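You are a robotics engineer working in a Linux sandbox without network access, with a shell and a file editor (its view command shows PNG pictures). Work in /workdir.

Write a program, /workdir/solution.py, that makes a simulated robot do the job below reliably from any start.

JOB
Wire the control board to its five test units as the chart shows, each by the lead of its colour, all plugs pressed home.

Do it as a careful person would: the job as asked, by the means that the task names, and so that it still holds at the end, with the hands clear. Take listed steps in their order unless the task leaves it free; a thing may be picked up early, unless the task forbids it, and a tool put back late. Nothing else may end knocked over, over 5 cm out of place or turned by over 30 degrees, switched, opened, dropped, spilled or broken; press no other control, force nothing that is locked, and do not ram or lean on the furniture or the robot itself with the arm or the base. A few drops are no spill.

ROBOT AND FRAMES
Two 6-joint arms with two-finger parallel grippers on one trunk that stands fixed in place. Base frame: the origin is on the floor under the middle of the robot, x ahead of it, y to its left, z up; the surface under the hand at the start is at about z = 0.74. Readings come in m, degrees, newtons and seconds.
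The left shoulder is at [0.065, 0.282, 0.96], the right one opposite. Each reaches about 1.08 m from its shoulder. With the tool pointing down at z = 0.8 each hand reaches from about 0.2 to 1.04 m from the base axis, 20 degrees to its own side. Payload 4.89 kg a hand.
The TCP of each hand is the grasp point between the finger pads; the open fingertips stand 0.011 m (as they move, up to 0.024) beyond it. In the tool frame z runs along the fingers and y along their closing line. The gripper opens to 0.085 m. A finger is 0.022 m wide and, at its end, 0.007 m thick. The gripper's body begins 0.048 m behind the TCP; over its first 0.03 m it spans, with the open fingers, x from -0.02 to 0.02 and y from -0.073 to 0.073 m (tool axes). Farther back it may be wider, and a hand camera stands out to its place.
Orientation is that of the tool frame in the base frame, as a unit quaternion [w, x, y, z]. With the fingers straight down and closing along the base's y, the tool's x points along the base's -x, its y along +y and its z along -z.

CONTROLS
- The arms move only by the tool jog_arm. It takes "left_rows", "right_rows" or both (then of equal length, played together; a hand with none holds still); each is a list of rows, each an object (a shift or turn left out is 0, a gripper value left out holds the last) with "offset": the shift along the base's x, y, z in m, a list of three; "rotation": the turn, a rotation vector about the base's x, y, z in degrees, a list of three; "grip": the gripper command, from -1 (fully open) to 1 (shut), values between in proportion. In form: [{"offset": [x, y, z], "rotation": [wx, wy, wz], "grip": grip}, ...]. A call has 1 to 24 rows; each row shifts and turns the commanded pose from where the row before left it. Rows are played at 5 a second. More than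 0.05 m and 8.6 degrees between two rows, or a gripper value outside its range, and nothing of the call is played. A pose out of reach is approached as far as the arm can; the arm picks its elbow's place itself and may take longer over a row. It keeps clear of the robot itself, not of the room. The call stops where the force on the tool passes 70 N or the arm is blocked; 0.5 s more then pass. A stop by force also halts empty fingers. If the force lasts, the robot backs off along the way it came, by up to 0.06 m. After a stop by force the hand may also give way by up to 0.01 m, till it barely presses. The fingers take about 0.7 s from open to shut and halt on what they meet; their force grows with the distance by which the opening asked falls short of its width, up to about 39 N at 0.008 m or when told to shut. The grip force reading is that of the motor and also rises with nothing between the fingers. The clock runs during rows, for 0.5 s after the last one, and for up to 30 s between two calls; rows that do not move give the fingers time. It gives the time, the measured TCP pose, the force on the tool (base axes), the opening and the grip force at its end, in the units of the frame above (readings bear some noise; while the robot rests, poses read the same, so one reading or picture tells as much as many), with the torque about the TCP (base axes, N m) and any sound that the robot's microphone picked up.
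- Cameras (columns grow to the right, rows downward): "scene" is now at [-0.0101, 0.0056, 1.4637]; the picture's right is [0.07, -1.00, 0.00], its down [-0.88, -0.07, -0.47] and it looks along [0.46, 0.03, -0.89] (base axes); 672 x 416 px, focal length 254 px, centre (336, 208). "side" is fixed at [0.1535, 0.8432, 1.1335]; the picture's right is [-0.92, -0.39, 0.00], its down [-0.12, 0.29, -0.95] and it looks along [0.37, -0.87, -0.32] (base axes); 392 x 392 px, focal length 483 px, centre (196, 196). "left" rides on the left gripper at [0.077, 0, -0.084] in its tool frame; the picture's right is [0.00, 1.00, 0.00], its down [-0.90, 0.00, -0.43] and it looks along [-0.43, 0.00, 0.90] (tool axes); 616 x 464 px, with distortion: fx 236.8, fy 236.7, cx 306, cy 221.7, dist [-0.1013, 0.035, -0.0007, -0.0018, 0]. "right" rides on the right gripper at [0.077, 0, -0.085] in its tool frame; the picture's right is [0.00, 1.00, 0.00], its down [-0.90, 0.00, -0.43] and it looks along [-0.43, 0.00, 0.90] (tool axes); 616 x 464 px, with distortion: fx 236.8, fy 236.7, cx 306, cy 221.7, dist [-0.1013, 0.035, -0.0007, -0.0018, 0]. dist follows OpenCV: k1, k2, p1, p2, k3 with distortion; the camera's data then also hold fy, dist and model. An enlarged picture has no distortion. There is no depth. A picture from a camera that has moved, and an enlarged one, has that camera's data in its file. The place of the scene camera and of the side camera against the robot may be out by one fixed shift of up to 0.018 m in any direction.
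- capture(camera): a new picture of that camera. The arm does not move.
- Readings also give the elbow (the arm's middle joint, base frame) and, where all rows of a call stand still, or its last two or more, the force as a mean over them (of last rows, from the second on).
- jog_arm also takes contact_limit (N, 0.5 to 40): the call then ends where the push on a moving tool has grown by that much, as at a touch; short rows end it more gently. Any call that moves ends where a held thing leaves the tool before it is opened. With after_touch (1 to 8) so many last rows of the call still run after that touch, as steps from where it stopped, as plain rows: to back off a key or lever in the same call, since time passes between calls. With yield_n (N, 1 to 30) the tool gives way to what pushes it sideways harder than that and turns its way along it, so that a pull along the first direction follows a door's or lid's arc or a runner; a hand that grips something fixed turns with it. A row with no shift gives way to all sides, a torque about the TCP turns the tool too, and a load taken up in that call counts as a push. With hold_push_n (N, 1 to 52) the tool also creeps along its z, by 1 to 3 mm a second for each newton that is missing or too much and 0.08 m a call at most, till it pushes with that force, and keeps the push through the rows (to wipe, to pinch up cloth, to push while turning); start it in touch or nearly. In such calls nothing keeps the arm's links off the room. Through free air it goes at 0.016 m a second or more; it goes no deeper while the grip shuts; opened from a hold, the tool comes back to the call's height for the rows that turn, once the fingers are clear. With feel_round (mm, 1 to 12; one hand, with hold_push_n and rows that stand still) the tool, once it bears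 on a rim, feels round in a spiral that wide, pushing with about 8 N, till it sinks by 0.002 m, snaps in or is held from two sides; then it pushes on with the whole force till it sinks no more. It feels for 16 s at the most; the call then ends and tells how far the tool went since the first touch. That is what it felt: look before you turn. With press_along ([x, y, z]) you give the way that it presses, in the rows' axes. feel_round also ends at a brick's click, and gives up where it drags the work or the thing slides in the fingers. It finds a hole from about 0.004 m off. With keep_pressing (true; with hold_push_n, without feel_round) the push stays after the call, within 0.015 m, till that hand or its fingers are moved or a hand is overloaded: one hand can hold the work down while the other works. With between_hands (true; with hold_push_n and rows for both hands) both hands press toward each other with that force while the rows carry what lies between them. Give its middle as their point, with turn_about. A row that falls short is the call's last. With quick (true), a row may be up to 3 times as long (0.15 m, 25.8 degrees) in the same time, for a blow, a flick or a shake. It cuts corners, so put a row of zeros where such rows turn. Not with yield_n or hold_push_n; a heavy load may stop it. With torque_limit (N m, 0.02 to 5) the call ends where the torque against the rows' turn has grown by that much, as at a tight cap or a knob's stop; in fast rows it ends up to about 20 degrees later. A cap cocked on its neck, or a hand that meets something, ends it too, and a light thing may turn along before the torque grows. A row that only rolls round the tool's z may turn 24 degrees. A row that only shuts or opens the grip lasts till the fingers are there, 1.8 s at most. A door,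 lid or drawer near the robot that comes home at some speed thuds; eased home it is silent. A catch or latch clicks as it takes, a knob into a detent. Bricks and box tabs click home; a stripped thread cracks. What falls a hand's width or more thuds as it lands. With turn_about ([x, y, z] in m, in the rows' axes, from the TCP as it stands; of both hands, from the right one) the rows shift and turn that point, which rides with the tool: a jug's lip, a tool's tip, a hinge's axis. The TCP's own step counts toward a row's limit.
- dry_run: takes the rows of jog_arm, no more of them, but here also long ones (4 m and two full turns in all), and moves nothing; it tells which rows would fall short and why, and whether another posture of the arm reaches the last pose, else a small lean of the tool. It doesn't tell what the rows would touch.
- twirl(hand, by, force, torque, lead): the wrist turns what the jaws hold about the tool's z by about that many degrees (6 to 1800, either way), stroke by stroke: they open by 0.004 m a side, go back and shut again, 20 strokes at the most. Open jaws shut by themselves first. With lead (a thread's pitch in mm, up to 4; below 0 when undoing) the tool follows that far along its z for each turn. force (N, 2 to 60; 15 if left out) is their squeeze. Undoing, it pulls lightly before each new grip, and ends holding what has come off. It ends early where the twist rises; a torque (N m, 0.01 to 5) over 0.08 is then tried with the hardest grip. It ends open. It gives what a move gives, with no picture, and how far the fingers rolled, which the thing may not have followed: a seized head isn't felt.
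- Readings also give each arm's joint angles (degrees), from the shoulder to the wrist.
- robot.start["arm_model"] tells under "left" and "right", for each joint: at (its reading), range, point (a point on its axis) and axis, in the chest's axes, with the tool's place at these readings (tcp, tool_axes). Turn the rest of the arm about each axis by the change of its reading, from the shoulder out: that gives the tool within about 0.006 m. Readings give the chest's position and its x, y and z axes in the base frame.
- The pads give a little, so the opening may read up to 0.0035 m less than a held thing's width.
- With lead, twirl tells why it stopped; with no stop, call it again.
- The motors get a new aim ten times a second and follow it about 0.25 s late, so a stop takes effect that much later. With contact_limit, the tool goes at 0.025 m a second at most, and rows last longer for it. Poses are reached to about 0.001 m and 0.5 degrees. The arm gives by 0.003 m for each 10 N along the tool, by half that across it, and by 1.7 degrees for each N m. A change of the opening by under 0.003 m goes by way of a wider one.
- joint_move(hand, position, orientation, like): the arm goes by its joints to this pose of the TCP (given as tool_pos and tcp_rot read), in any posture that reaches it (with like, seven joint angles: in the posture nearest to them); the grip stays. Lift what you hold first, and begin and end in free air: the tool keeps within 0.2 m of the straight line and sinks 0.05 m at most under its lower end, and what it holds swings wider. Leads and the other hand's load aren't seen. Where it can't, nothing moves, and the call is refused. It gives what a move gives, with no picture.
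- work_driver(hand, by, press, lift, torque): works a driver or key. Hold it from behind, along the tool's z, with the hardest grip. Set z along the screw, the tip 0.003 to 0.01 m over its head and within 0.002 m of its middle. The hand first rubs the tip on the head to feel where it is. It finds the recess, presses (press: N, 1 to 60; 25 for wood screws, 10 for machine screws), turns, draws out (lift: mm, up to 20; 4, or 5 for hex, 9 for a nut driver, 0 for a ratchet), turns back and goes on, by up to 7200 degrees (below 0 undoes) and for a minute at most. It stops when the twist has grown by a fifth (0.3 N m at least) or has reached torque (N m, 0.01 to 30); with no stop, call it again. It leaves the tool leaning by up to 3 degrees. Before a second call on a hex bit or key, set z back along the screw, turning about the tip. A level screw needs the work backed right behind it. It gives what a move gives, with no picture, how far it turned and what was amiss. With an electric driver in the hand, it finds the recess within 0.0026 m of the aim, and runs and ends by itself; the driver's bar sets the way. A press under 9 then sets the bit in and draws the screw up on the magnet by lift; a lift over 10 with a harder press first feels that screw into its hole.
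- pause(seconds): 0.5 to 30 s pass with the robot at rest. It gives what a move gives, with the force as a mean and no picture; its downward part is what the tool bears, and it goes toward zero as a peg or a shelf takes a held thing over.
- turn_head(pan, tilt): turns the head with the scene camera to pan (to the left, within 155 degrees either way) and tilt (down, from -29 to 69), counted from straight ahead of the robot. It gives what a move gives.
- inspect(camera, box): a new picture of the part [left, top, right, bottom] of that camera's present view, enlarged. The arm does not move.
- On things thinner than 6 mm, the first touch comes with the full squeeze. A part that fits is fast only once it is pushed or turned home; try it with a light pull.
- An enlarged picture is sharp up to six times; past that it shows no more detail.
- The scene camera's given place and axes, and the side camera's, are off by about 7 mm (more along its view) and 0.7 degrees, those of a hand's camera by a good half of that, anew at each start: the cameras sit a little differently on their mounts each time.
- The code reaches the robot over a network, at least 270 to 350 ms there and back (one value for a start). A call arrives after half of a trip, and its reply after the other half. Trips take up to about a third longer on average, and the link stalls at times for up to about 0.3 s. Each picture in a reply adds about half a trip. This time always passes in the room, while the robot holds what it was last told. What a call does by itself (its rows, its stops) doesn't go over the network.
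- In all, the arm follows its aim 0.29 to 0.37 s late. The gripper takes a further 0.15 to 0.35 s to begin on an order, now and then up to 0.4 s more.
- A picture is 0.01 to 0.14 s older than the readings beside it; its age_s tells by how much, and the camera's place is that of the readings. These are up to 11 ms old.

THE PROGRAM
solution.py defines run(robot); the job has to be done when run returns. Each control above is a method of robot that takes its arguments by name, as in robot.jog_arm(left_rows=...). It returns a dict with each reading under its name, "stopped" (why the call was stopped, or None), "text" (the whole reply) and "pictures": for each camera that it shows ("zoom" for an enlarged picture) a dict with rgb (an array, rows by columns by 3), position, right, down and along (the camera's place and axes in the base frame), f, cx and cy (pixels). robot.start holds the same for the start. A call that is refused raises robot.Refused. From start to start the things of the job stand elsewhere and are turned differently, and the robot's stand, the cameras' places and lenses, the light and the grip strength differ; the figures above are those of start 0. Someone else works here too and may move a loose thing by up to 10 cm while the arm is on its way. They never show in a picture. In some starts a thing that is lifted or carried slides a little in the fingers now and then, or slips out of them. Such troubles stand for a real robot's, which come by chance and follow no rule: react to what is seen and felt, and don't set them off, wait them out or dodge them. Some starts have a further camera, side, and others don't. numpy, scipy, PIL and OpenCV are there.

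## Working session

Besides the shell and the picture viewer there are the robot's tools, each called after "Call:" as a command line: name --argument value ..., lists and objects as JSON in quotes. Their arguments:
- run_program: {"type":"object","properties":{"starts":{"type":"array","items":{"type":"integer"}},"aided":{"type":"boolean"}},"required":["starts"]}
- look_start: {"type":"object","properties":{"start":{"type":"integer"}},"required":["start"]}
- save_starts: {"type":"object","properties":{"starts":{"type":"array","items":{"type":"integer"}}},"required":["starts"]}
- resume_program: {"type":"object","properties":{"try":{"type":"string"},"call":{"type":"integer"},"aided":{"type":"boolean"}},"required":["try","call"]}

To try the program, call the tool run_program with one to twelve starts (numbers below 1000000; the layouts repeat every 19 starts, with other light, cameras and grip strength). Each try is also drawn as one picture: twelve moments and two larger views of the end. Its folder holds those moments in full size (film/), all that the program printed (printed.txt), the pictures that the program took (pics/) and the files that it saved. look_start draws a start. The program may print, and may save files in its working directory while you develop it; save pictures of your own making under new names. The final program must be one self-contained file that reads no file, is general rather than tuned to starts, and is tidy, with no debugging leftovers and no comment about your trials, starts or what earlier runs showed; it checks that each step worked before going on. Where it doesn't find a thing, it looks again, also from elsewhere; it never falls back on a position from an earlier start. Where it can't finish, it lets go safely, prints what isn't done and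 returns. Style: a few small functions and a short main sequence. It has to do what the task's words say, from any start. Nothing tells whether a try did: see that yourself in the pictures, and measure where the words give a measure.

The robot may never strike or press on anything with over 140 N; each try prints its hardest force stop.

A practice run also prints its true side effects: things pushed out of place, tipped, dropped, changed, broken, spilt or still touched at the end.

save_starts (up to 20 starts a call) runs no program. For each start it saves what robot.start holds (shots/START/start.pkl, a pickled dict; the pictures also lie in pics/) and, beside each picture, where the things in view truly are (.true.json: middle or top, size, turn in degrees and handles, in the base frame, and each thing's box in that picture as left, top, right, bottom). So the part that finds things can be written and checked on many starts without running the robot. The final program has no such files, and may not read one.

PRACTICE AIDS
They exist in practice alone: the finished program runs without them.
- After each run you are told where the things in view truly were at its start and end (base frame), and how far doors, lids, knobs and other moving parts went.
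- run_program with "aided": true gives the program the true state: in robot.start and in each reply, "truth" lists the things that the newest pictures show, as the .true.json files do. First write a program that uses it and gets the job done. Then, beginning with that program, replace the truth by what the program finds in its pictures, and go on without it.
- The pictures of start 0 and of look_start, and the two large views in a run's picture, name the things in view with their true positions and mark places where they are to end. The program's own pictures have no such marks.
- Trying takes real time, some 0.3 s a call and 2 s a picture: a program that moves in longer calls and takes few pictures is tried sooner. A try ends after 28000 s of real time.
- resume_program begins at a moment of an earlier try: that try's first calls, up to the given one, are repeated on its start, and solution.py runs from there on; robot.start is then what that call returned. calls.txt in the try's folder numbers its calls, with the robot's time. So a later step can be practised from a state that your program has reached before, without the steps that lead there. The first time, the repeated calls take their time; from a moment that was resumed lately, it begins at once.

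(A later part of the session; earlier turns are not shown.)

View /workdir/v/s.png

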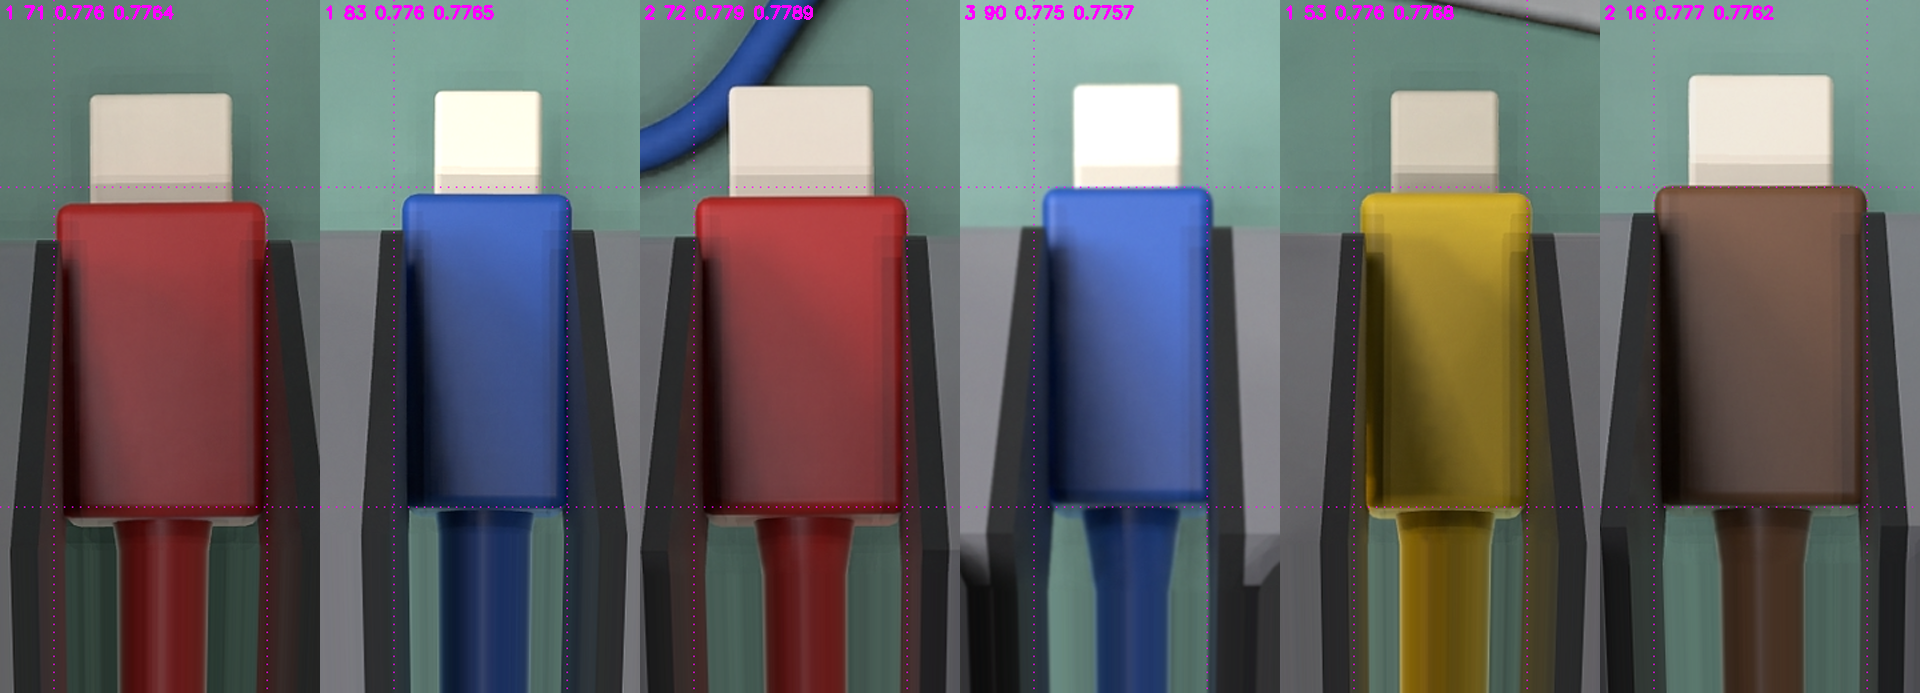

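```bash
cd /workdir; ls; ls src; wc -l src/*.py; cat src/a_base.py src/c_hand.py
```

```text
cal0.pkl
chk.py
chk2.py
dv.py
exp.py
exp1.py
ik.py
lib0.py
meas.py
mont.py
off.py
pics
runs
sheet.py
shots
solution.py
src
start0
t1.py
t2.py
t3.py
t4.py
t5.py
t6.py
t7.py
t8.py
t9.py
tri.py
v
a_base.py
b2_plug.py
b_survey.py
c_hand.py
dev.py
proto.py
reach.py
   95 src/a_base.py
  180 src/b2_plug.py
  141 src/b_survey.py
  145 src/c_hand.py
   32 src/dev.py
   92 src/proto.py
   31 src/reach.py
  716 total
"""Wire the control board to its five test units as the chart shows."""
import cv2
import numpy as np
from scipy.optimize import least_squares, linear_sum_assignment
from scipy.spatial.transform import Rotation

X, Y, Z = np.eye(3)
TABLE_Z = 0.74            # rough height of the bench; the survey measures it
SOCKET_HEIGHT = 0.037     # socket mouths above the bench
LABEL_BEFORE = 0.024      # a socket's name is printed this far in front of it
TINTS = {"brown": (0.5, 0.33, 0.22), "red": (0.8, 0.18, 0.16), "yellow": (0.95, 0.8, 0.2),
         "white": (1.0, 1.0, 1.0), "blue": (0.16, 0.32, 0.7)}
# Hue, its tolerance, least and most saturation, least brightness; after white balance.
HUES = {"brown": (26, 15, 0.24, 0.72, 0.1), "red": (358, 12, 0.42, 1.1, 0.1), "yellow": (52, 13, 0.42, 1.1, 0.25),
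        "white": (0, 190, -1, 0.15, 0.5), "blue": (218, 16, 0.42, 1.1, 0.15), "blade": (50, 190, -1, 0.17, 0.5)}
# Half sizes of a plug's body and blade: along it, across its wide side, across its thin side.
LARGE = np.array([[0.012, 0.008, 0.0065], [0.0045, 0.00575, 0.0036]])
SMALL = np.array([[0.012, 0.0065, 0.0065], [0.0045, 0.0043, 0.0022]])
SIZES = {"brown": LARGE, "red": LARGE, "yellow": SMALL, "white": SMALL, "blue": SMALL}
ROUND = 0.0014            # radius of the body's edges
RANDOM = np.random.default_rng(0)


class Trouble(Exception):
    """A step did not work."""


def unit(v):
    return v / np.linalg.norm(v)


def turn(axis, degrees):
    return Rotation.from_rotvec(np.asarray(axis, float) * degrees, degrees=True).as_matrix()


def tool_axes(yaw, lean, roll=0):
    """Tool pointing down, its fingers swung aside by roll and ahead by lean, then turned by yaw."""
    return turn(Z, yaw) @ turn(Y, -lean) @ turn(X, roll) @ np.diag([-1.0, 1.0, -1.0])


class View:
    """An undistorted picture with the place of its camera."""

    def __init__(self, picture):
        self.rgb = picture["rgb"].astype(np.float32)
        self.f = picture["f"]
        self.centre = np.array([picture["cx"], picture["cy"]]) - 0.5
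        self.place = np.array(picture["position"], float)
        self.axes = np.array([picture[k] for k in ("right", "down", "along")], float).T
        self.given = self.place, self.axes

    def correct(self, error):
        """Apply a mounting error: shift and turn in the camera's axes, shift in the base's."""
        place, axes = self.given
        self.place = place + axes @ error[:3] + error[6:]
        self.axes = axes @ Rotation.from_rotvec(error[3:6]).as_matrix()
        return self

    def pixel(self, points):
        local = (points - self.place) @ self.axes
        return self.centre + self.f * local[..., :2] / np.maximum(local[..., 2:], 1e-3)

    def point(self, pixel, height):
        ray = self.axes @ np.append((np.asarray(pixel) - self.centre) / self.f, 1)
        return self.place + ray * (height - self.place[2]) / ray[2]

    def sees(self, points, margin=0):
        pixel = self.pixel(points)
        return ((pixel >= margin) & (pixel <= np.array(self.rgb.shape[1::-1]) - 1 - margin)).all(-1)

    def sample(self, points, image=None):
        """The picture's values at a two-dimensional array of points in the room."""
        pixel = self.pixel(points).astype(np.float32)
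        image = self.rgb if image is None else image
        return cv2.remap(image, pixel, None, cv2.INTER_LINEAR, borderMode=cv2.BORDER_REPLICATE)


def plan_grid(centre, half_x, half_y, step):
    """Points of a level rectangle, laid out as the robot would read it."""
    rows, columns = round(half_x / step), round(half_y / step)
    down, right = np.mgrid[-rows:rows + 1, -columns:columns + 1]
    return centre - step * (down[..., None] * X + right[..., None] * Y)


def disc(size):
    return cv2.getStructuringElement(cv2.MORPH_ELLIPSE, (int(size) | 1,) * 2)


def ink(rgb, size):
    """How much darker each pixel is than the surface around it, from 0 to 1."""
    grey = cv2.GaussianBlur(rgb.mean(2), (0, 0), 0.6)
    paper = cv2.morphologyEx(grey, cv2.MORPH_CLOSE, np.ones((size, size), np.uint8))
    return 1 - (grey + 1) / (paper + 1)


# ---------------------------------------------------------------- the working hand

def tool_angles(axes):
    """Yaw, lean and roll of a tool frame, the yaw within the wrist's range."""
    yaw, pitch, roll = Rotation.from_matrix(axes @ tool_axes(0, 0).T).as_euler("ZYX", degrees=True)
    return np.array([(yaw + 225) % 360 - 225, -pitch, roll])


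class Hand:
    """The left hand: its moves, its readings and its camera."""

    def __init__(self, robot):
        self.robot = robot
        self.reading = robot.start
        self.camera_error = np.zeros(9)
        self.lens = robot.start["pictures"]["left"]

    @property
    def place(self):
        return np.array(self.reading["left_tool_pos"])

    @property
    def axes(self):
        return Rotation.from_quat(np.roll(self.reading["left_tcp_rot"], -1)).as_matrix()

    @property
    def gap(self):
        return self.reading["left_finger_gap"]

    @property
    def force(self):
        return np.array(self.reading["left_force"])

    def rows(self, poses, step=0.04, twist=8.0):
        """Rows that lead from the present pose through the given (place, axes) poses."""
        rows, place, axes = [], self.place, self.axes
        for goal, goal_axes in poses:
            first, last = tool_angles(axes), tool_angles(goal_axes)
            count = int(max(np.linalg.norm(goal - place) / step, np.linalg.norm(last - first) / twist)) + 1
            for angles in np.linspace(first, last, count + 1)[1:]:
                change = Rotation.from_matrix(tool_axes(*angles) @ axes.T).as_rotvec(degrees=True)
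                rows.append({"offset": ((goal - place) / count).tolist(), "rotation": change.tolist()})
                axes = tool_axes(*angles)
            place = goal
        return rows

    def play(self, rows, **options):
        for first in range(0, len(rows), 24):
            self.reading = self.robot.jog_arm(left_rows=rows[first:first + 24], **options)
            if self.reading["stopped"]:
                return False
        return True

    def move(self, *poses, grip=None, step=0.04, **options):
        rows = self.rows(poses, step)
        if grip is not None:
            rows[0]["grip"] = grip
        return self.play(rows + [{}], **options)

    def settle(self, place, axes, **options):
        """Go to a pose and take out what the joints' play leaves of an error."""
        for _ in range(3):
            if not self.move((place, axes), **options):
                return False
            if np.linalg.norm(self.place - place) < 0.0005:
                break
        return np.linalg.norm(self.place - place) < 0.003

    def reaches(self, *poses):
        return "would fall short" not in self.robot.dry_run(left_rows=self.rows(poses, 0.25, 40))["text"]

    def camera_offset(self):
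        """Place and axes of the camera in the tool's frame, as it is mounted by design."""
        start = Hand(self.robot)
        axes = np.array([self.lens[k] for k in ("right", "down", "along")]).T
        return (self.lens["position"] - start.place) @ start.axes, start.axes.T @ axes

    def look(self, centre=None, radius=0.04):
        """A picture from the hand's camera, enlarged around a point if one is given."""
        height, width = self.lens["rgb"].shape[:2]
        box = [0, 0, width, height]
        if centre is not None:
            place, axes = self.camera_offset()
            local = ((centre - self.place) @ self.axes - place) @ axes
            lens = np.array([[self.lens["f"], 0, self.lens["cx"]], [0, self.lens["f"], self.lens["cy"]], Z])
            middle = cv2.projectPoints(local[None], np.zeros(3), np.zeros(3), lens,
                                       np.array(self.lens.get("dist", np.zeros(5)), float))[0].ravel()
            half = np.array([4 / 3, 1]) * np.clip(self.lens["f"] * radius / max(local[2], 0.05), 39, height / 2.1)
            middle = np.clip(middle, half, [width, height] - half)
            box = np.r_[middle - half, middle + half].round().astype(int).tolist()
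        return View(self.robot.inspect(camera="left", box=box)["pictures"]["zoom"]).correct(self.camera_error)


def park_right(robot):
    shift = np.array([0.45, -0.33, 1.36]) - robot.start["right_tool_pos"]
    count = int(np.linalg.norm(shift) / 0.04) + 1
    robot.jog_arm(right_rows=[{"offset": (shift / count).tolist()}] * count)


def look_at_chart(hand):
    """Read the chart with the head's camera, from several angles if need be."""
    hand.move((np.array([0.33, 0.42, 1.15]), tool_axes(0, 0)))
    for pan, tilt, reach in ((0, 50, 0.4), (0, 42, 0.3), (-8, 46, 0.3), (8, 46, 0.3), (0, 40, 0.55)):
        hand.robot.turn_head(pan=pan, tilt=tilt)
        scene = View(hand.robot.capture(camera="scene")["pictures"]["scene"])
        corners = [[x, y + 0.012 * pan, z] for x, z in ((0.55, TABLE_Z), (0.85, 1.03)) for y in (-reach, reach)]
        pixels = np.clip(scene.pixel(np.array(corners)), 0, scene.rgb.shape[1::-1])
        box = np.r_[pixels.min(0), pixels.max(0)].astype(int).tolist()
        try:
            return read_chart(View(hand.robot.inspect(camera="scene", box=box)["pictures"]["zoom"]).rgb)
        except Trouble:
            continue
    raise Trouble("the chart could not be read")


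def find_row(hand):
    """Rough places of the ten sockets."""
    height, marks = TABLE_Z + SOCKET_HEIGHT, []
    for x, y in ((0.47, 0.17), (0.47, 0.0), (0.47, -0.17), (0.42, -0.28), (0.51, -0.08), (0.51, 0.1), (0.42, 0.28)):
        hand.move((np.array([x, y, 0.93]), tool_axes(0, 0)))
        for mark in socket_marks(hand.look(np.array([x - 0.01, y, height]), 0.13), height):
            if all(np.linalg.norm(mark - other) > 0.016 for other in marks):
                marks.append(mark)
        if len(in_one_row(marks)) == 10:
            return in_one_row(marks)
    raise Trouble("the ten sockets were not found")


def survey(hand, chart):
    """Measure the sockets, calibrate the hand's camera on them and tell which lead goes where."""
    row = find_row(hand)
    stations = [(row[8:], 0, 0), (row[6:9], 0, 40), (row[3:8], -70, -10), (row[3:8], 0, 0), (row[3:8], 70, -10),
                (row[3:8], 0, -40), (row[:3], 0, 0), (row[1:4], 0, 40)]
    views, mounts, gaps = [], [], []
    for group, yaw, lean in stations:
        middle = group.mean(0)
        hand.move((middle + 0.1 * Z + (0.012 + 0.001 * abs(lean)) * turn(Z, yaw) @ X * -np.sign(lean - 1), tool_axes(yaw, lean)))
        views.append(hand.look(middle - 0.01 * X, 0.085))
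        mounts.append(np.c_[views[-1].given[1], np.eye(3)])
        gaps.append(views[-1].given[0] - hand.place)
    offset = -np.linalg.lstsq(np.vstack(mounts), np.hstack(gaps), rcond=None)[0][3:]
    sockets, hand.camera_error = adjust(views, row, offset)
    return assign_sockets(chart, sockets, views)
```

```bash
cd /workdir; cat src/b2_plug.py; cat src/dev.py
```

```text
# ---------------------------------------------------------------- seeing plugs

class Plug:
    """A plug's pose: the middle of its body; axes toward the tip, across its wide and its thin side."""

    def __init__(self, colour, centre, axes, quality=0.0):
        self.colour, self.centre, self.axes, self.quality = colour, centre, axes, quality
        self.body, self.blade = SIZES[colour]

    @property
    def tip(self):
        return self.centre + (self.body[0] + 2 * self.blade[0]) * self.axes[:, 0]

    def carried(self, place, axes):
        """This pose, given in a frame with that place and those axes, in the frame outside."""
        return Plug(self.colour, place + axes @ self.centre, axes @ self.axes, self.quality)

    def seen_from(self, place, axes):
        return self.carried(-axes.T @ place, axes.T)


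def colour_map(view, colour):
    """How well each pixel fits a colour, from 0 to 1."""
    hue, tolerance, palest, deepest, darkest = HUES[colour]
    h, s, v = cv2.split(cv2.cvtColor(cv2.GaussianBlur(view.rgb, (0, 0), 0.8), cv2.COLOR_RGB2HSV))
    margins = [(tolerance - np.abs((h - hue + 180) % 360 - 180)) / 6, (s - palest) / 0.08,
               (deepest - s) / 0.08, (v - darkest) / (0.4 * darkest)]
    return np.clip(np.min(margins, 0) + 0.5, 0, 1)


def slopes(image, blur):
    image = cv2.GaussianBlur(image, (0, 0), blur)
    return [cv2.Sobel(image, cv2.CV_32F, dx, 1 - dx, scale=1 / 8) for dx in (1, 0)]


def edge_map(view):
    """Thin edges, each with its strength along twice its angle."""
    dx, dy = slopes(np.log(view.rgb + 0.06), 1.2)
    thin = cv2.Canny(np.int16(dx * 4000), np.int16(dy * 4000), 16, 32, L2gradient=True) > 0
    power = (dx * dx + dy * dy).sum(2) + 1e-9
    weight = thin / (power + 0.025 * np.sqrt(power))
    return np.dstack([(dx * dx - dy * dy).sum(2) * weight, (2 * dx * dy).sum(2) * weight])


def box_edges(half):
    """Points on a box's edges, with each edge's direction, its two faces' normals and the length stood for."""
    samples = []
    for axis in range(3):
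        along, first, second = np.roll(np.eye(3), -axis, 0)
        count = max(2, round(half[axis] / 0.0015))
        for a, b in ((1, 1), (1, -1), (-1, 1), (-1, -1)):
            for share in (np.arange(count) + 0.5) * 2 / count - 1:
                point = (share * along + a * first + b * second) * half
                samples.append([point, along, a * first, b * second, np.full(3, 2000 * half[axis] / count)])
    return np.array(samples).transpose(1, 0, 2)


def behind_box(points, eye, half):
    ray = eye - points + 1e-9
    near, far = (-half - points) / ray, (half - points) / ray
    return np.maximum(np.minimum(near, far).max(-1), 0) < np.maximum(near, far).min(-1)


class PlugMatcher:
    """Scores poses of a plug by how its outline, edges and colours meet those in some views."""

    def __init__(self, colour, views, centre):
        self.colour, self.views = colour, views
        body, blade = SIZES[colour]
        self.parts = [(np.zeros(3), body, ROUND, box_edges(body - ROUND)),
                      ((body[0] + blade[0]) * X, blade, 0.0004, box_edges(blade - 0.0004))]
        self.spine = np.outer([-0.024, -0.02, -0.016, -0.007, 0, 0.007, 0.016, 0.019], X)
        self.scales = [view.f / ((centre - view.place) @ view.axes[:, 2]) for view in views]
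        self.maps = [(edge_map(view), colour_map(view, colour), colour_map(view, "blade")) for view in views]
        self.fields = {}

    def blurred(self, blur):
        if blur not in self.fields:
            self.fields[blur] = []
            for scale, (edges, *colours) in zip(self.scales, self.maps):
                size = max(blur * scale, 1.0)
                near_edges = cv2.GaussianBlur(edges, (0, 0), size)
                parts = [np.dstack([near_edges, *slopes(colour, size)]) * size * 2.5 for colour in colours]
                self.fields[blur].append((parts, cv2.GaussianBlur(np.dstack(colours), (0, 0), size)))
        return self.fields[blur]

    def outline(self, part, eye):
        """Edge points of a part as seen from the eye, their outward normals, weights and which are its rim."""
        middle, _, radius, (points, along, first, second, length) = self.parts[part]
        sight = eye - middle - points
        sight /= np.linalg.norm(sight, axis=-1, keepdims=True)
        away, toward = np.sort([(sight * first).sum(-1), (sight * second).sum(-1)], 0)
        rim = away < 0
        normal = np.cross(along, sight)
        foreshortening = np.linalg.norm(normal, axis=-1, keepdims=True) + 1e-9
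        normal *= np.sign((normal * (first + second)).sum(-1, keepdims=True)) / foreshortening
        points = middle + points + radius * np.where(rim[..., None], normal, (first + second) * 0.707)
        other, half = self.parts[1 - part][:2]
        shown = np.where(rim, toward > 0, np.clip(away / 0.2 - 0.5, 0, 1))
        shown *= ~behind_box(points - other, eye - other, half - 0.0003)
        return points, normal, shown * length[:, 0] * foreshortening[..., 0], rim

    def score(self, centres, axes, blur):
        total, to_room = 0, axes.transpose(0, 2, 1)
        for view, (fields, colours) in zip(self.views, self.blurred(blur)):
            eye = (view.place - centres)[:, None] @ axes
            for part, field in enumerate(fields):
                points, normal, weight, rim = self.outline(part, eye)
                right, down = ((normal @ to_room) @ view.axes[:, :2]).transpose(2, 0, 1)
                size = np.hypot(right, down) + 1e-9
                right, down = right / size, down / size
                cos2, sin2, rise_x, rise_y = view.sample(centres[:, None] + points @ to_room, field).transpose(2, 0, 1)
                edge = np.clip(cos2 * (right ** 2 - down ** 2) + sin2 * 2 * right * down, 0, 1)
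                fall = -(rise_x * right + rise_y * down)
                total += (weight * np.where(rim, edge + fall - 0.3, 0.7 * edge - 0.15)).sum(1) * (1 + 0.5 * part)
            own, pale = view.sample(centres[:, None] + self.spine @ to_room, colours).transpose(2, 0, 1)
            total += 8 * (own[:, :6] - 1).sum(1) + 8 * (pale[:, 6:] - 1).sum(1)
        return total / (100 * len(self.views))

    def refine(self, plug, blur, shift, twist, rounds, prior=None):
        """The best pose near a given one, by drawing poses ever closer about the best so far."""
        mean, spread = np.zeros(6), np.diag(np.r_[[shift] * 3, np.radians([1.5 * twist, twist, twist])] ** 2)
        for _ in range(rounds):
            steps = np.vstack([mean, mean + RANDOM.normal(size=(63, 6)) @ np.linalg.cholesky(spread).T])
            centres, axes = plug.centre + steps[:, :3], plug.axes @ Rotation.from_rotvec(steps[:, 3:]).as_matrix()
            scores = self.score(centres, axes, blur) - (prior(centres, axes) if prior else 0)
            order = np.argsort(-scores)[:10]
            spread = 0.6 * spread + 0.04 * (steps[order] - mean).T @ (steps[order] - mean)
            mean = steps[order].mean(0)
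        return Plug(self.colour, centres[order[0]], axes[order[0]], scores[order[0]])

    def best(self, guesses, prior=None):
        for keep, blur, shift, twist, rounds in ((5, 0.0015, 0.002, 16, 7), (3, 0.0006, 0.001, 8, 12),
                                                 (1, 0.0003, 0.0005, 4, 22)):
            guesses = [self.refine(plug, blur, shift, twist, rounds, prior) for plug in guesses]
            guesses = sorted(guesses, key=lambda plug: -plug.quality)[:keep]
        return guesses[0]


def lumps(view, colour, height, ignore=None):
    """Pixels in the middle of patches of a colour that are thicker than a cord."""
    mask = np.uint8(colour_map(view, colour) > 0.5)
    scale = view.f / ((view.point(np.array(mask.shape[::-1]) / 2, height) - view.place) @ view.axes[:, 2])
    if ignore is not None:
        mask[ignore] = 0
    thickness = cv2.distanceTransform(mask, cv2.DIST_L2, 5) / scale
    count, parts, _, middles = cv2.connectedComponentsWithStats(np.uint8(thickness > 0.0042))
    return [middles[i] for i in range(1, count) if thickness[parts == i].max() < 0.0125]


def meeting_point(views, pixels):
    """The point nearest to the rays through these pixels, and how far it misses them."""
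    rays = [unit(view.point(pixel, 0) - view.place) for view, pixel in zip(views, pixels)]
    across = [np.eye(3) - np.outer(ray, ray) for ray in rays]
    point = np.linalg.solve(sum(across), sum(a @ view.place for a, view in zip(across, views)))
    return point, max(np.linalg.norm(a @ (point - view.place)) for a, view in zip(across, views))


def fit_plug(colour, views, centre):
    guesses = [Plug(colour, centre, turn(Z, yaw) @ turn(Y, 10) @ turn(X, roll))
               for yaw in range(0, 360, 45) for roll in (0, 60, 120)]
    return PlugMatcher(colour, views, centre).best(guesses)


def fit_held_plug(view, expected, place, axes, gap):
    """The pose of a plug between the pads, which may have slid or swivelled from the expected one."""
    closing = axes[:, 1]

    def prior(centres, frames):
        width = 2 * (np.abs(closing @ frames) @ (expected.body - ROUND) + ROUND)
        misfits = [(centres - place) @ closing / 0.004, np.maximum(np.abs(width - gap - 0.0002) - 0.0004, 0) / 0.008,
                   np.linalg.norm(centres - expected.centre, axis=1) / 0.04, frames[:, :, 0] @ closing / 0.5,
                   np.linalg.norm(frames[:, :, 0] - expected.axes[:, 0], axis=1) / 0.9]
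        return np.minimum(np.square(misfits), 0.15).sum(0)

    guesses = [Plug(expected.colour, expected.centre + slide * expected.axes[:, 0], turn(closing, swivel) @ expected.axes)
               for slide in (-0.005, 0, 0.005, 0.01) for swivel in (-15, 0, 15)]
    return PlugMatcher(expected.colour, [view], expected.centre).best(guesses, prior)


# ---- development only
import pickle, sys
np.set_printoptions(precision=4, suppress=True, linewidth=200)
LOG = []
TAG = ['']
DETAIL = open('detail.txt', 'w', buffering=1)
def note(*a):
    print(*a, file=DETAIL)
class Spy:
    def __init__(s, robot):
        s.robot = robot; s.start = robot.start; s.Refused = robot.Refused; s.last = robot.start; s.truth = None; s.n = 0; s.hand = None
    def __getattr__(s, name):
        f = getattr(s.robot, name)
        def call(**k):
            r = f(**k); s.n += 1
            if 'left_tool_pos' in r:
                s.last = r
                known = ('time_s', 'left_', 'right_', 'chest', 'head pan', 'left joints', 'right joints')
                extra = [l for l in r['text'].split('\n') if l and not l.startswith(known)]
                note(f"  #{s.n} t={r['time_s']} {name}", len(k.get('left_rows', [])), {a: b for a, b in k.items() if 'rows' not in a}, r['left_tool_pos'],
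                     tool_angles(Rotation.from_quat(np.roll(r['left_tcp_rot'], -1)).as_matrix()).round(1), 'F', r['left_force'], 'gap', r['left_finger_gap'], r['stopped'] or '', *extra)
            if name == 'dry_run' and 'would fall short' in r['text']:
                note(f"  #{s.n} dry", r['text'][:200])
            if name == 'inspect':
                p = dict(r['pictures']['zoom']); p['rgb'] = cv2.imencode('.png', p['rgb'])[1]
                s.truth = r.get('truth')
                LOG.append(dict(tag=TAG[0], cam=k['camera'], pic=p, n=s.n, truth=s.truth, err=None if s.hand is None else s.hand.camera_error,
                                r={a: b for a, b in s.last.items() if a.startswith('left_') or a == 'time_s'}))
                with open('log.pkl', 'ab') as o: pickle.dump(LOG[-1], o)
                note(f"  #{s.n} pic {len(LOG) - 1} {TAG[0]}")
            return r
        return call
```

```bash
cd /workdir; cat src/b_survey.py; cat off.py; cat t8.py; cat t6.py; cat dv.py
```

```text
# ---------------------------------------------------------------- chart, sockets and labels

def word_shape(rgb):
    """A printed word, cut to its bounds and scaled so that two prints can be compared."""
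    dark = ink(rgb, 15)
    count, parts, stats, _ = cv2.connectedComponentsWithStats(np.uint8(dark > 0.5 * dark.max()))
    letters = [i for i in range(1, count)
               if 0.6 * stats[1:, 3].max() < stats[i, 3] and stats[i, 2] > 1]
    left, top, width, height = cv2.boundingRect(np.uint8(np.isin(parts, letters)))
    shape = cv2.resize(dark[top:top + height, left:left + width], (72, 14), interpolation=cv2.INTER_AREA)
    shape = cv2.GaussianBlur(shape, (0, 0), 1.0)
    return unit((shape - shape.mean()).ravel())


def chart_boxes(rgb):
    """Corners of the outlined name boxes, clockwise from the top left."""
    for level in (0.12, 0.08, 0.16, 0.05):
        outlines, _ = cv2.findContours(np.uint8(ink(rgb, 21) < level), cv2.RETR_LIST, cv2.CHAIN_APPROX_NONE)
        boxes = []
        for outline in outlines:
            hull = cv2.convexHull(outline)
            corners = cv2.approxPolyDP(hull, 0.03 * cv2.arcLength(hull, True), True)[:, 0]
            short, long = sorted(cv2.minAreaRect(hull)[1])
            if len(corners) == 4 and short > 14 and 2.2 < long / short < 4 \
                    and cv2.contourArea(outline) > 0.7 * short * long:
                offsets = (corners - corners.mean(0)) / [3, 1]
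                boxes.append(np.float32(corners[np.argsort(np.arctan2(*offsets.T[::-1]))]))
        if len(boxes) >= 10:
            size = np.median([cv2.contourArea(box) for box in boxes])
            boxes = [box for box in boxes if 0.6 < cv2.contourArea(box) / size < 1.6]
        if len(boxes) == 10:
            return boxes
    raise Trouble("the chart's boxes were not found")


def straightened(rgb, corners):
    frame = np.float32([[-2, -3], [122, -3], [122, 43], [-2, 43]])
    return cv2.warpPerspective(rgb, cv2.getPerspectiveTransform(np.float32(corners), frame), (120, 40))


def read_chart(rgb):
    """The chart's lines as {colour: (shape of the port's name, shape of the unit's name)}."""
    boxes = sorted(chart_boxes(rgb), key=lambda box: box[:, 0].mean())
    ports, units = (sorted(side, key=lambda box: box[:, 1].mean()) for side in (boxes[:5], boxes[5:]))
    names, misfits = [], []
    for port, device in zip(ports, units):
        names.append([word_shape(straightened(rgb, box)) for box in (port, device)])
        paper = np.percentile(straightened(rgb, port), 75, axis=(0, 1))
        between = straightened(rgb, [port[1], device[0], device[3], port[2]]) / paper
        lines = cv2.blur(np.float32(np.percentile(between, 75, axis=1)), (1, 5))
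        bar = lines[lines.sum(1).argmin()]
        misfits.append([np.linalg.norm(bar - tint) for tint in TINTS.values()])
    _, colours = linear_sum_assignment(misfits)
    return {list(TINTS)[colour]: pair for colour, pair in zip(colours, names)}


def socket_marks(view, height):
    """Middles of the small dark rectangles on light faces that lie at this height."""
    step = 0.0005
    grid = plan_grid(view.point(np.array(view.rgb.shape[1::-1]) / 2, height), 0.2, 0.4, step)
    plan = view.sample(grid)
    dark = ink(plan, 25)
    outlines, _ = cv2.findContours(np.uint8(dark > 0.17), cv2.RETR_LIST, cv2.CHAIN_APPROX_NONE)
    marks = []
    for outline in outlines:
        left, top, width, depth = cv2.boundingRect(outline)
        if not (17 <= width <= 34 and 9 <= depth <= 24 and 1.15 < width / depth < 2.2
                and cv2.contourArea(outline) > 0.72 * (width - 1) * (depth - 1) and min(left, top) > 8):
            continue
        around = np.s_[top - 8:top + depth + 8, left - 8:left + width + 8]
        rim = np.ones(dark[around].shape, bool)
        rim[4:-4, 4:-4] = False
        face = np.median(plan[around][rim], 0)
        if dark[around][rim].mean() < 0.06 and face.min() > 0.75 * face.max() and view.sees(grid[around]).all():
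            weight = np.clip(dark[around] * 6 - 0.6, 0, 1) * ~rim
            marks.append(np.tensordot(weight, grid[around], 2) / weight.sum())
    return marks


def in_one_row(marks):
    """The most marks that stand on one line across the bench, from right to left."""
    marks = np.reshape(sorted(marks, key=lambda mark: mark[1]), (-1, 3))
    best = marks[:0]
    for i, first in enumerate(marks):
        for last in marks[i + 1:]:
            along = unit(last - first)
            row = marks[np.abs((marks - first) @ np.cross(Z, along)) < 0.004]
            if along[1] > 0.95 and len(row) > len(best):
                best = row
    return best


def adjust(views, sockets, offset):
    """Sockets and the hand camera's mounting error that agree best with all the views."""
    sightings = []
    for view in views:
        for mark in socket_marks(view, sockets[:, 2].mean()):
            gaps = np.linalg.norm(sockets - mark, axis=1)
            if gaps.min() < 0.014:
                sightings.append((view, gaps.argmin(), view.pixel(mark)))
    if np.bincount([index for _, index, _ in sightings], minlength=len(sockets)).min() < 1:
        raise Trouble("a socket was not seen from near")

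    def misfit(values):
        error, places = np.r_[values[:6], offset], values[6:].reshape(-1, 3)
        pixels = [view.correct(error).pixel(places[index]) - seen for view, index, seen in sightings]
        level = places[:, 2] - places[:, 2].mean()
        return np.r_[np.ravel(pixels), level / 0.001, values[:3] / 0.02, values[3:6] / 0.03]

    fit = least_squares(misfit, np.r_[np.zeros(6), sockets.ravel()], loss="soft_l1", f_scale=0.4, x_scale=0.001)
    if np.median(np.abs(fit.fun)) > 0.6:
        raise Trouble("the views of the sockets disagree")
    return fit.x[6:].reshape(-1, 3), np.r_[fit.x[:6], offset]


def label_shape(views, socket, half_width):
    """The word printed before a socket, from the view that shows it largest."""
    grid = plan_grid(socket - LABEL_BEFORE * X, 0.0075, half_width, 0.0003)
    showing = [view for view in views if view.sees(grid).all()]
    if not showing:
        raise Trouble("a label was not seen")
    view = max(showing, key=lambda v: cv2.contourArea(np.float32(v.pixel(grid[[0, 0, -1, -1], [0, -1, -1, 0]]))))
    return word_shape(view.sample(grid))


def assign_sockets(chart, sockets, views):
    """{colour: (board port, unit socket)}; the board's ports are the five closest together."""
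    first = np.argmin(sockets[4:, 1] - sockets[:-4, 1])
    on_board = np.isin(np.arange(10), np.arange(first, first + 5))
    sides = []
    for side, group in enumerate((sockets[on_board], sockets[~on_board])):
        half_width = min(np.diff(group[:, 1]).min() / 2, 0.024)
        labels = [label_shape(views, socket, half_width) for socket in group]
        likeness = np.array([[words[side] @ label for label in labels] for words in chart.values()])
        rows, columns = linear_sum_assignment(-likeness)
        if (likeness.argmax(1) != columns).sum() > 1 or likeness[rows, columns].mean() < 0.6:
            raise Trouble("the labels do not match the chart")
        sides.append(group[columns])
    return dict(zip(chart, zip(*sides)))


import pickle, sys, time
exec(open('src/a_base.py').read()+open('src/b_survey.py').read()+open('src/b2_plug.py').read())
from dv import load,pic
from sheet import sheet
np.set_printoptions(precision=1,suppress=True,linewidth=200)
def white_of(L):
    v=View(pic(L[10])).correct(L[-1]['err']); m=in_one_row(socket_marks(v,0.777))
    return np.median(v.sample(plan_grid(m[1]-0.011*X,0.003,0.015,0.001)),axis=(0,1))
def view(l,white):
    v=View(pic(l)).correct(l['err']); v.rgb=v.rgb/np.float32(white); return v
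def overlay(v,p,half=170):
    im=np.clip(v.rgb*170,0,255).astype(np.uint8); m=PlugMatcher.__new__(PlugMatcher)
    PlugMatcher.__init__(m,p.colour,[],p.centre)
    eye=((v.place-p.centre)@p.axes)[None,None]
    for part in (0,1):
        pts,n,w,rim=m.outline(part,eye)
        for q,ww,r in zip(v.pixel(p.centre+pts[0]@p.axes.T),w[0],rim[0]):
            if ww>0: cv2.circle(im,(int(q[0]*16),int(q[1]*16)),26,(255,0,255) if r else (0,255,255),-1,cv2.LINE_AA,4)
    c=v.pixel(p.centre)
    return cv2.getRectSubPix(im,(2*half,2*half),(float(c[0]),float(c[1])))
def angs(p):
    y,pi,r=Rotation.from_matrix(p.axes).as_euler('ZYX',degrees=True); return np.array([y,pi,(r+90)%180-90])
from off import *
ims=[];lab=[]
def tp(l):
    r=l['r']; return np.array(r['left_tool_pos']),Rotation.from_quat(np.roll(r['left_tcp_rot'],-1)).as_matrix(),r['left_finger_gap']
for s in eval(sys.argv[1]):
    L=load(f'runs/008_start{s}'); W=white_of(L)
    for i,l in enumerate(L):
        if l['tag'].startswith('held') and L[i+1]['tag'].startswith('front'):
            col=l['tag'].split()[1]; P,A,g=tp(l)
            if abs(g-2*SIZES[col][0][1])>0.0012: continue
            e=Plug(col,np.array([0.0155,0,-0.019]),np.eye(3)).carried(np.zeros(3),turn(Z,180)).seen_from(np.zeros(3),tool_axes(0,-45))
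            for j in (i,i+1):
                v=view(L[j],W); P,A,g=tp(L[j]); t0=time.time()
                p=fit_held_plug(v,e.carried(P,A),P,A,g)
                T=[t for t in L[j]['truth'] if t['name']==col+' plug']
                if not T: continue
                t=min(T,key=lambda t:np.linalg.norm(t['centre']-p.centre)); q=p.seen_from(P,A)
                tilt=np.degrees(np.arccos(-p.axes[2,0]))
                print(s,j,col,'err(plug)',(p.centre-t['centre'])@p.axes*1e3,'slide',(q.centre-e.centre)@e.axes*1e3,'tilt %.1f'%tilt,t['tilt'],'rel',angs(Plug(col,X,e.axes.T@q.axes)),'q %.2f'%p.quality,'%.1fs'%(time.time()-t0))
                ims.append(overlay(v,p,200)); lab.append(f'{s} {j}')
sheet(ims,8,'v/s.png',w=240,h=240,labels=lab)
from off import *
ims=[];lab=[]
for s in eval(sys.argv[1]):
    L=load(f'runs/008_start{s}'); W=white_of(L)
    for i,l in enumerate(L):
        if l['tag'].startswith('close') and L[i-1]['tag'].startswith('over'):
            col=l['tag'].split()[1]; V=[view(L[j],W) for j in (i,i+1)]
            mid=np.array([308,231.]); px=[min(lumps(v,col,0.75) or [mid*0],key=lambda q:np.linalg.norm(q-mid)) for v in V]
            c,miss=meeting_point(V,px); t0=time.time()
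            p=fit_plug(col,V,c)
            T=[t for t in l['truth'] if t['name']==col+' plug']; t=min(T,key=lambda t:np.linalg.norm(t['centre']-p.centre))
            print(s,i,col,'init',(c-t['centre'])*1e3,'err',(p.centre-t['centre'])*1e3,angs(p),90-t['tilt'],'q %.2f'%p.quality,'%.1fs'%(time.time()-t0))
            ims.append(overlay(V[0],p,140)); lab.append(f'{s} {i}')
sheet(ims,7,'v/s.png',w=280,h=280,labels=lab)
import pickle, cv2, numpy as np, sys
from sheet import sheet
def load(run):
    L=[]
    with open(run+'/log.pkl','rb') as f:
        while True:
            try: l=pickle.load(f)
            except EOFError: break
            L.append(l)
    return L
def pic(l):
    p=dict(l['pic']); p['rgb']=cv2.imdecode(p['rgb'],1); return p
if __name__=='__main__':
    L=load('runs/'+sys.argv[1]); q=sys.argv[2]
    idx=eval(q) if q[0] in '[r(' and q[-1] in '])' else [i for i,l in enumerate(L) if any(l['tag'].startswith(k) for k in q.split(','))]
    idx=[i for i in idx if i<len(L)]
    cols=int(sys.argv[3]) if len(sys.argv)>3 else 4; w=int(sys.argv[4]) if len(sys.argv)>4 else 460
    sheet([pic(L[i])['rgb'] for i in idx],cols,'v/s.png',w=w,h=w*3//4,labels=[f"{i} {L[i]['tag']}" for i in idx]); print(len(L),idx)
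```

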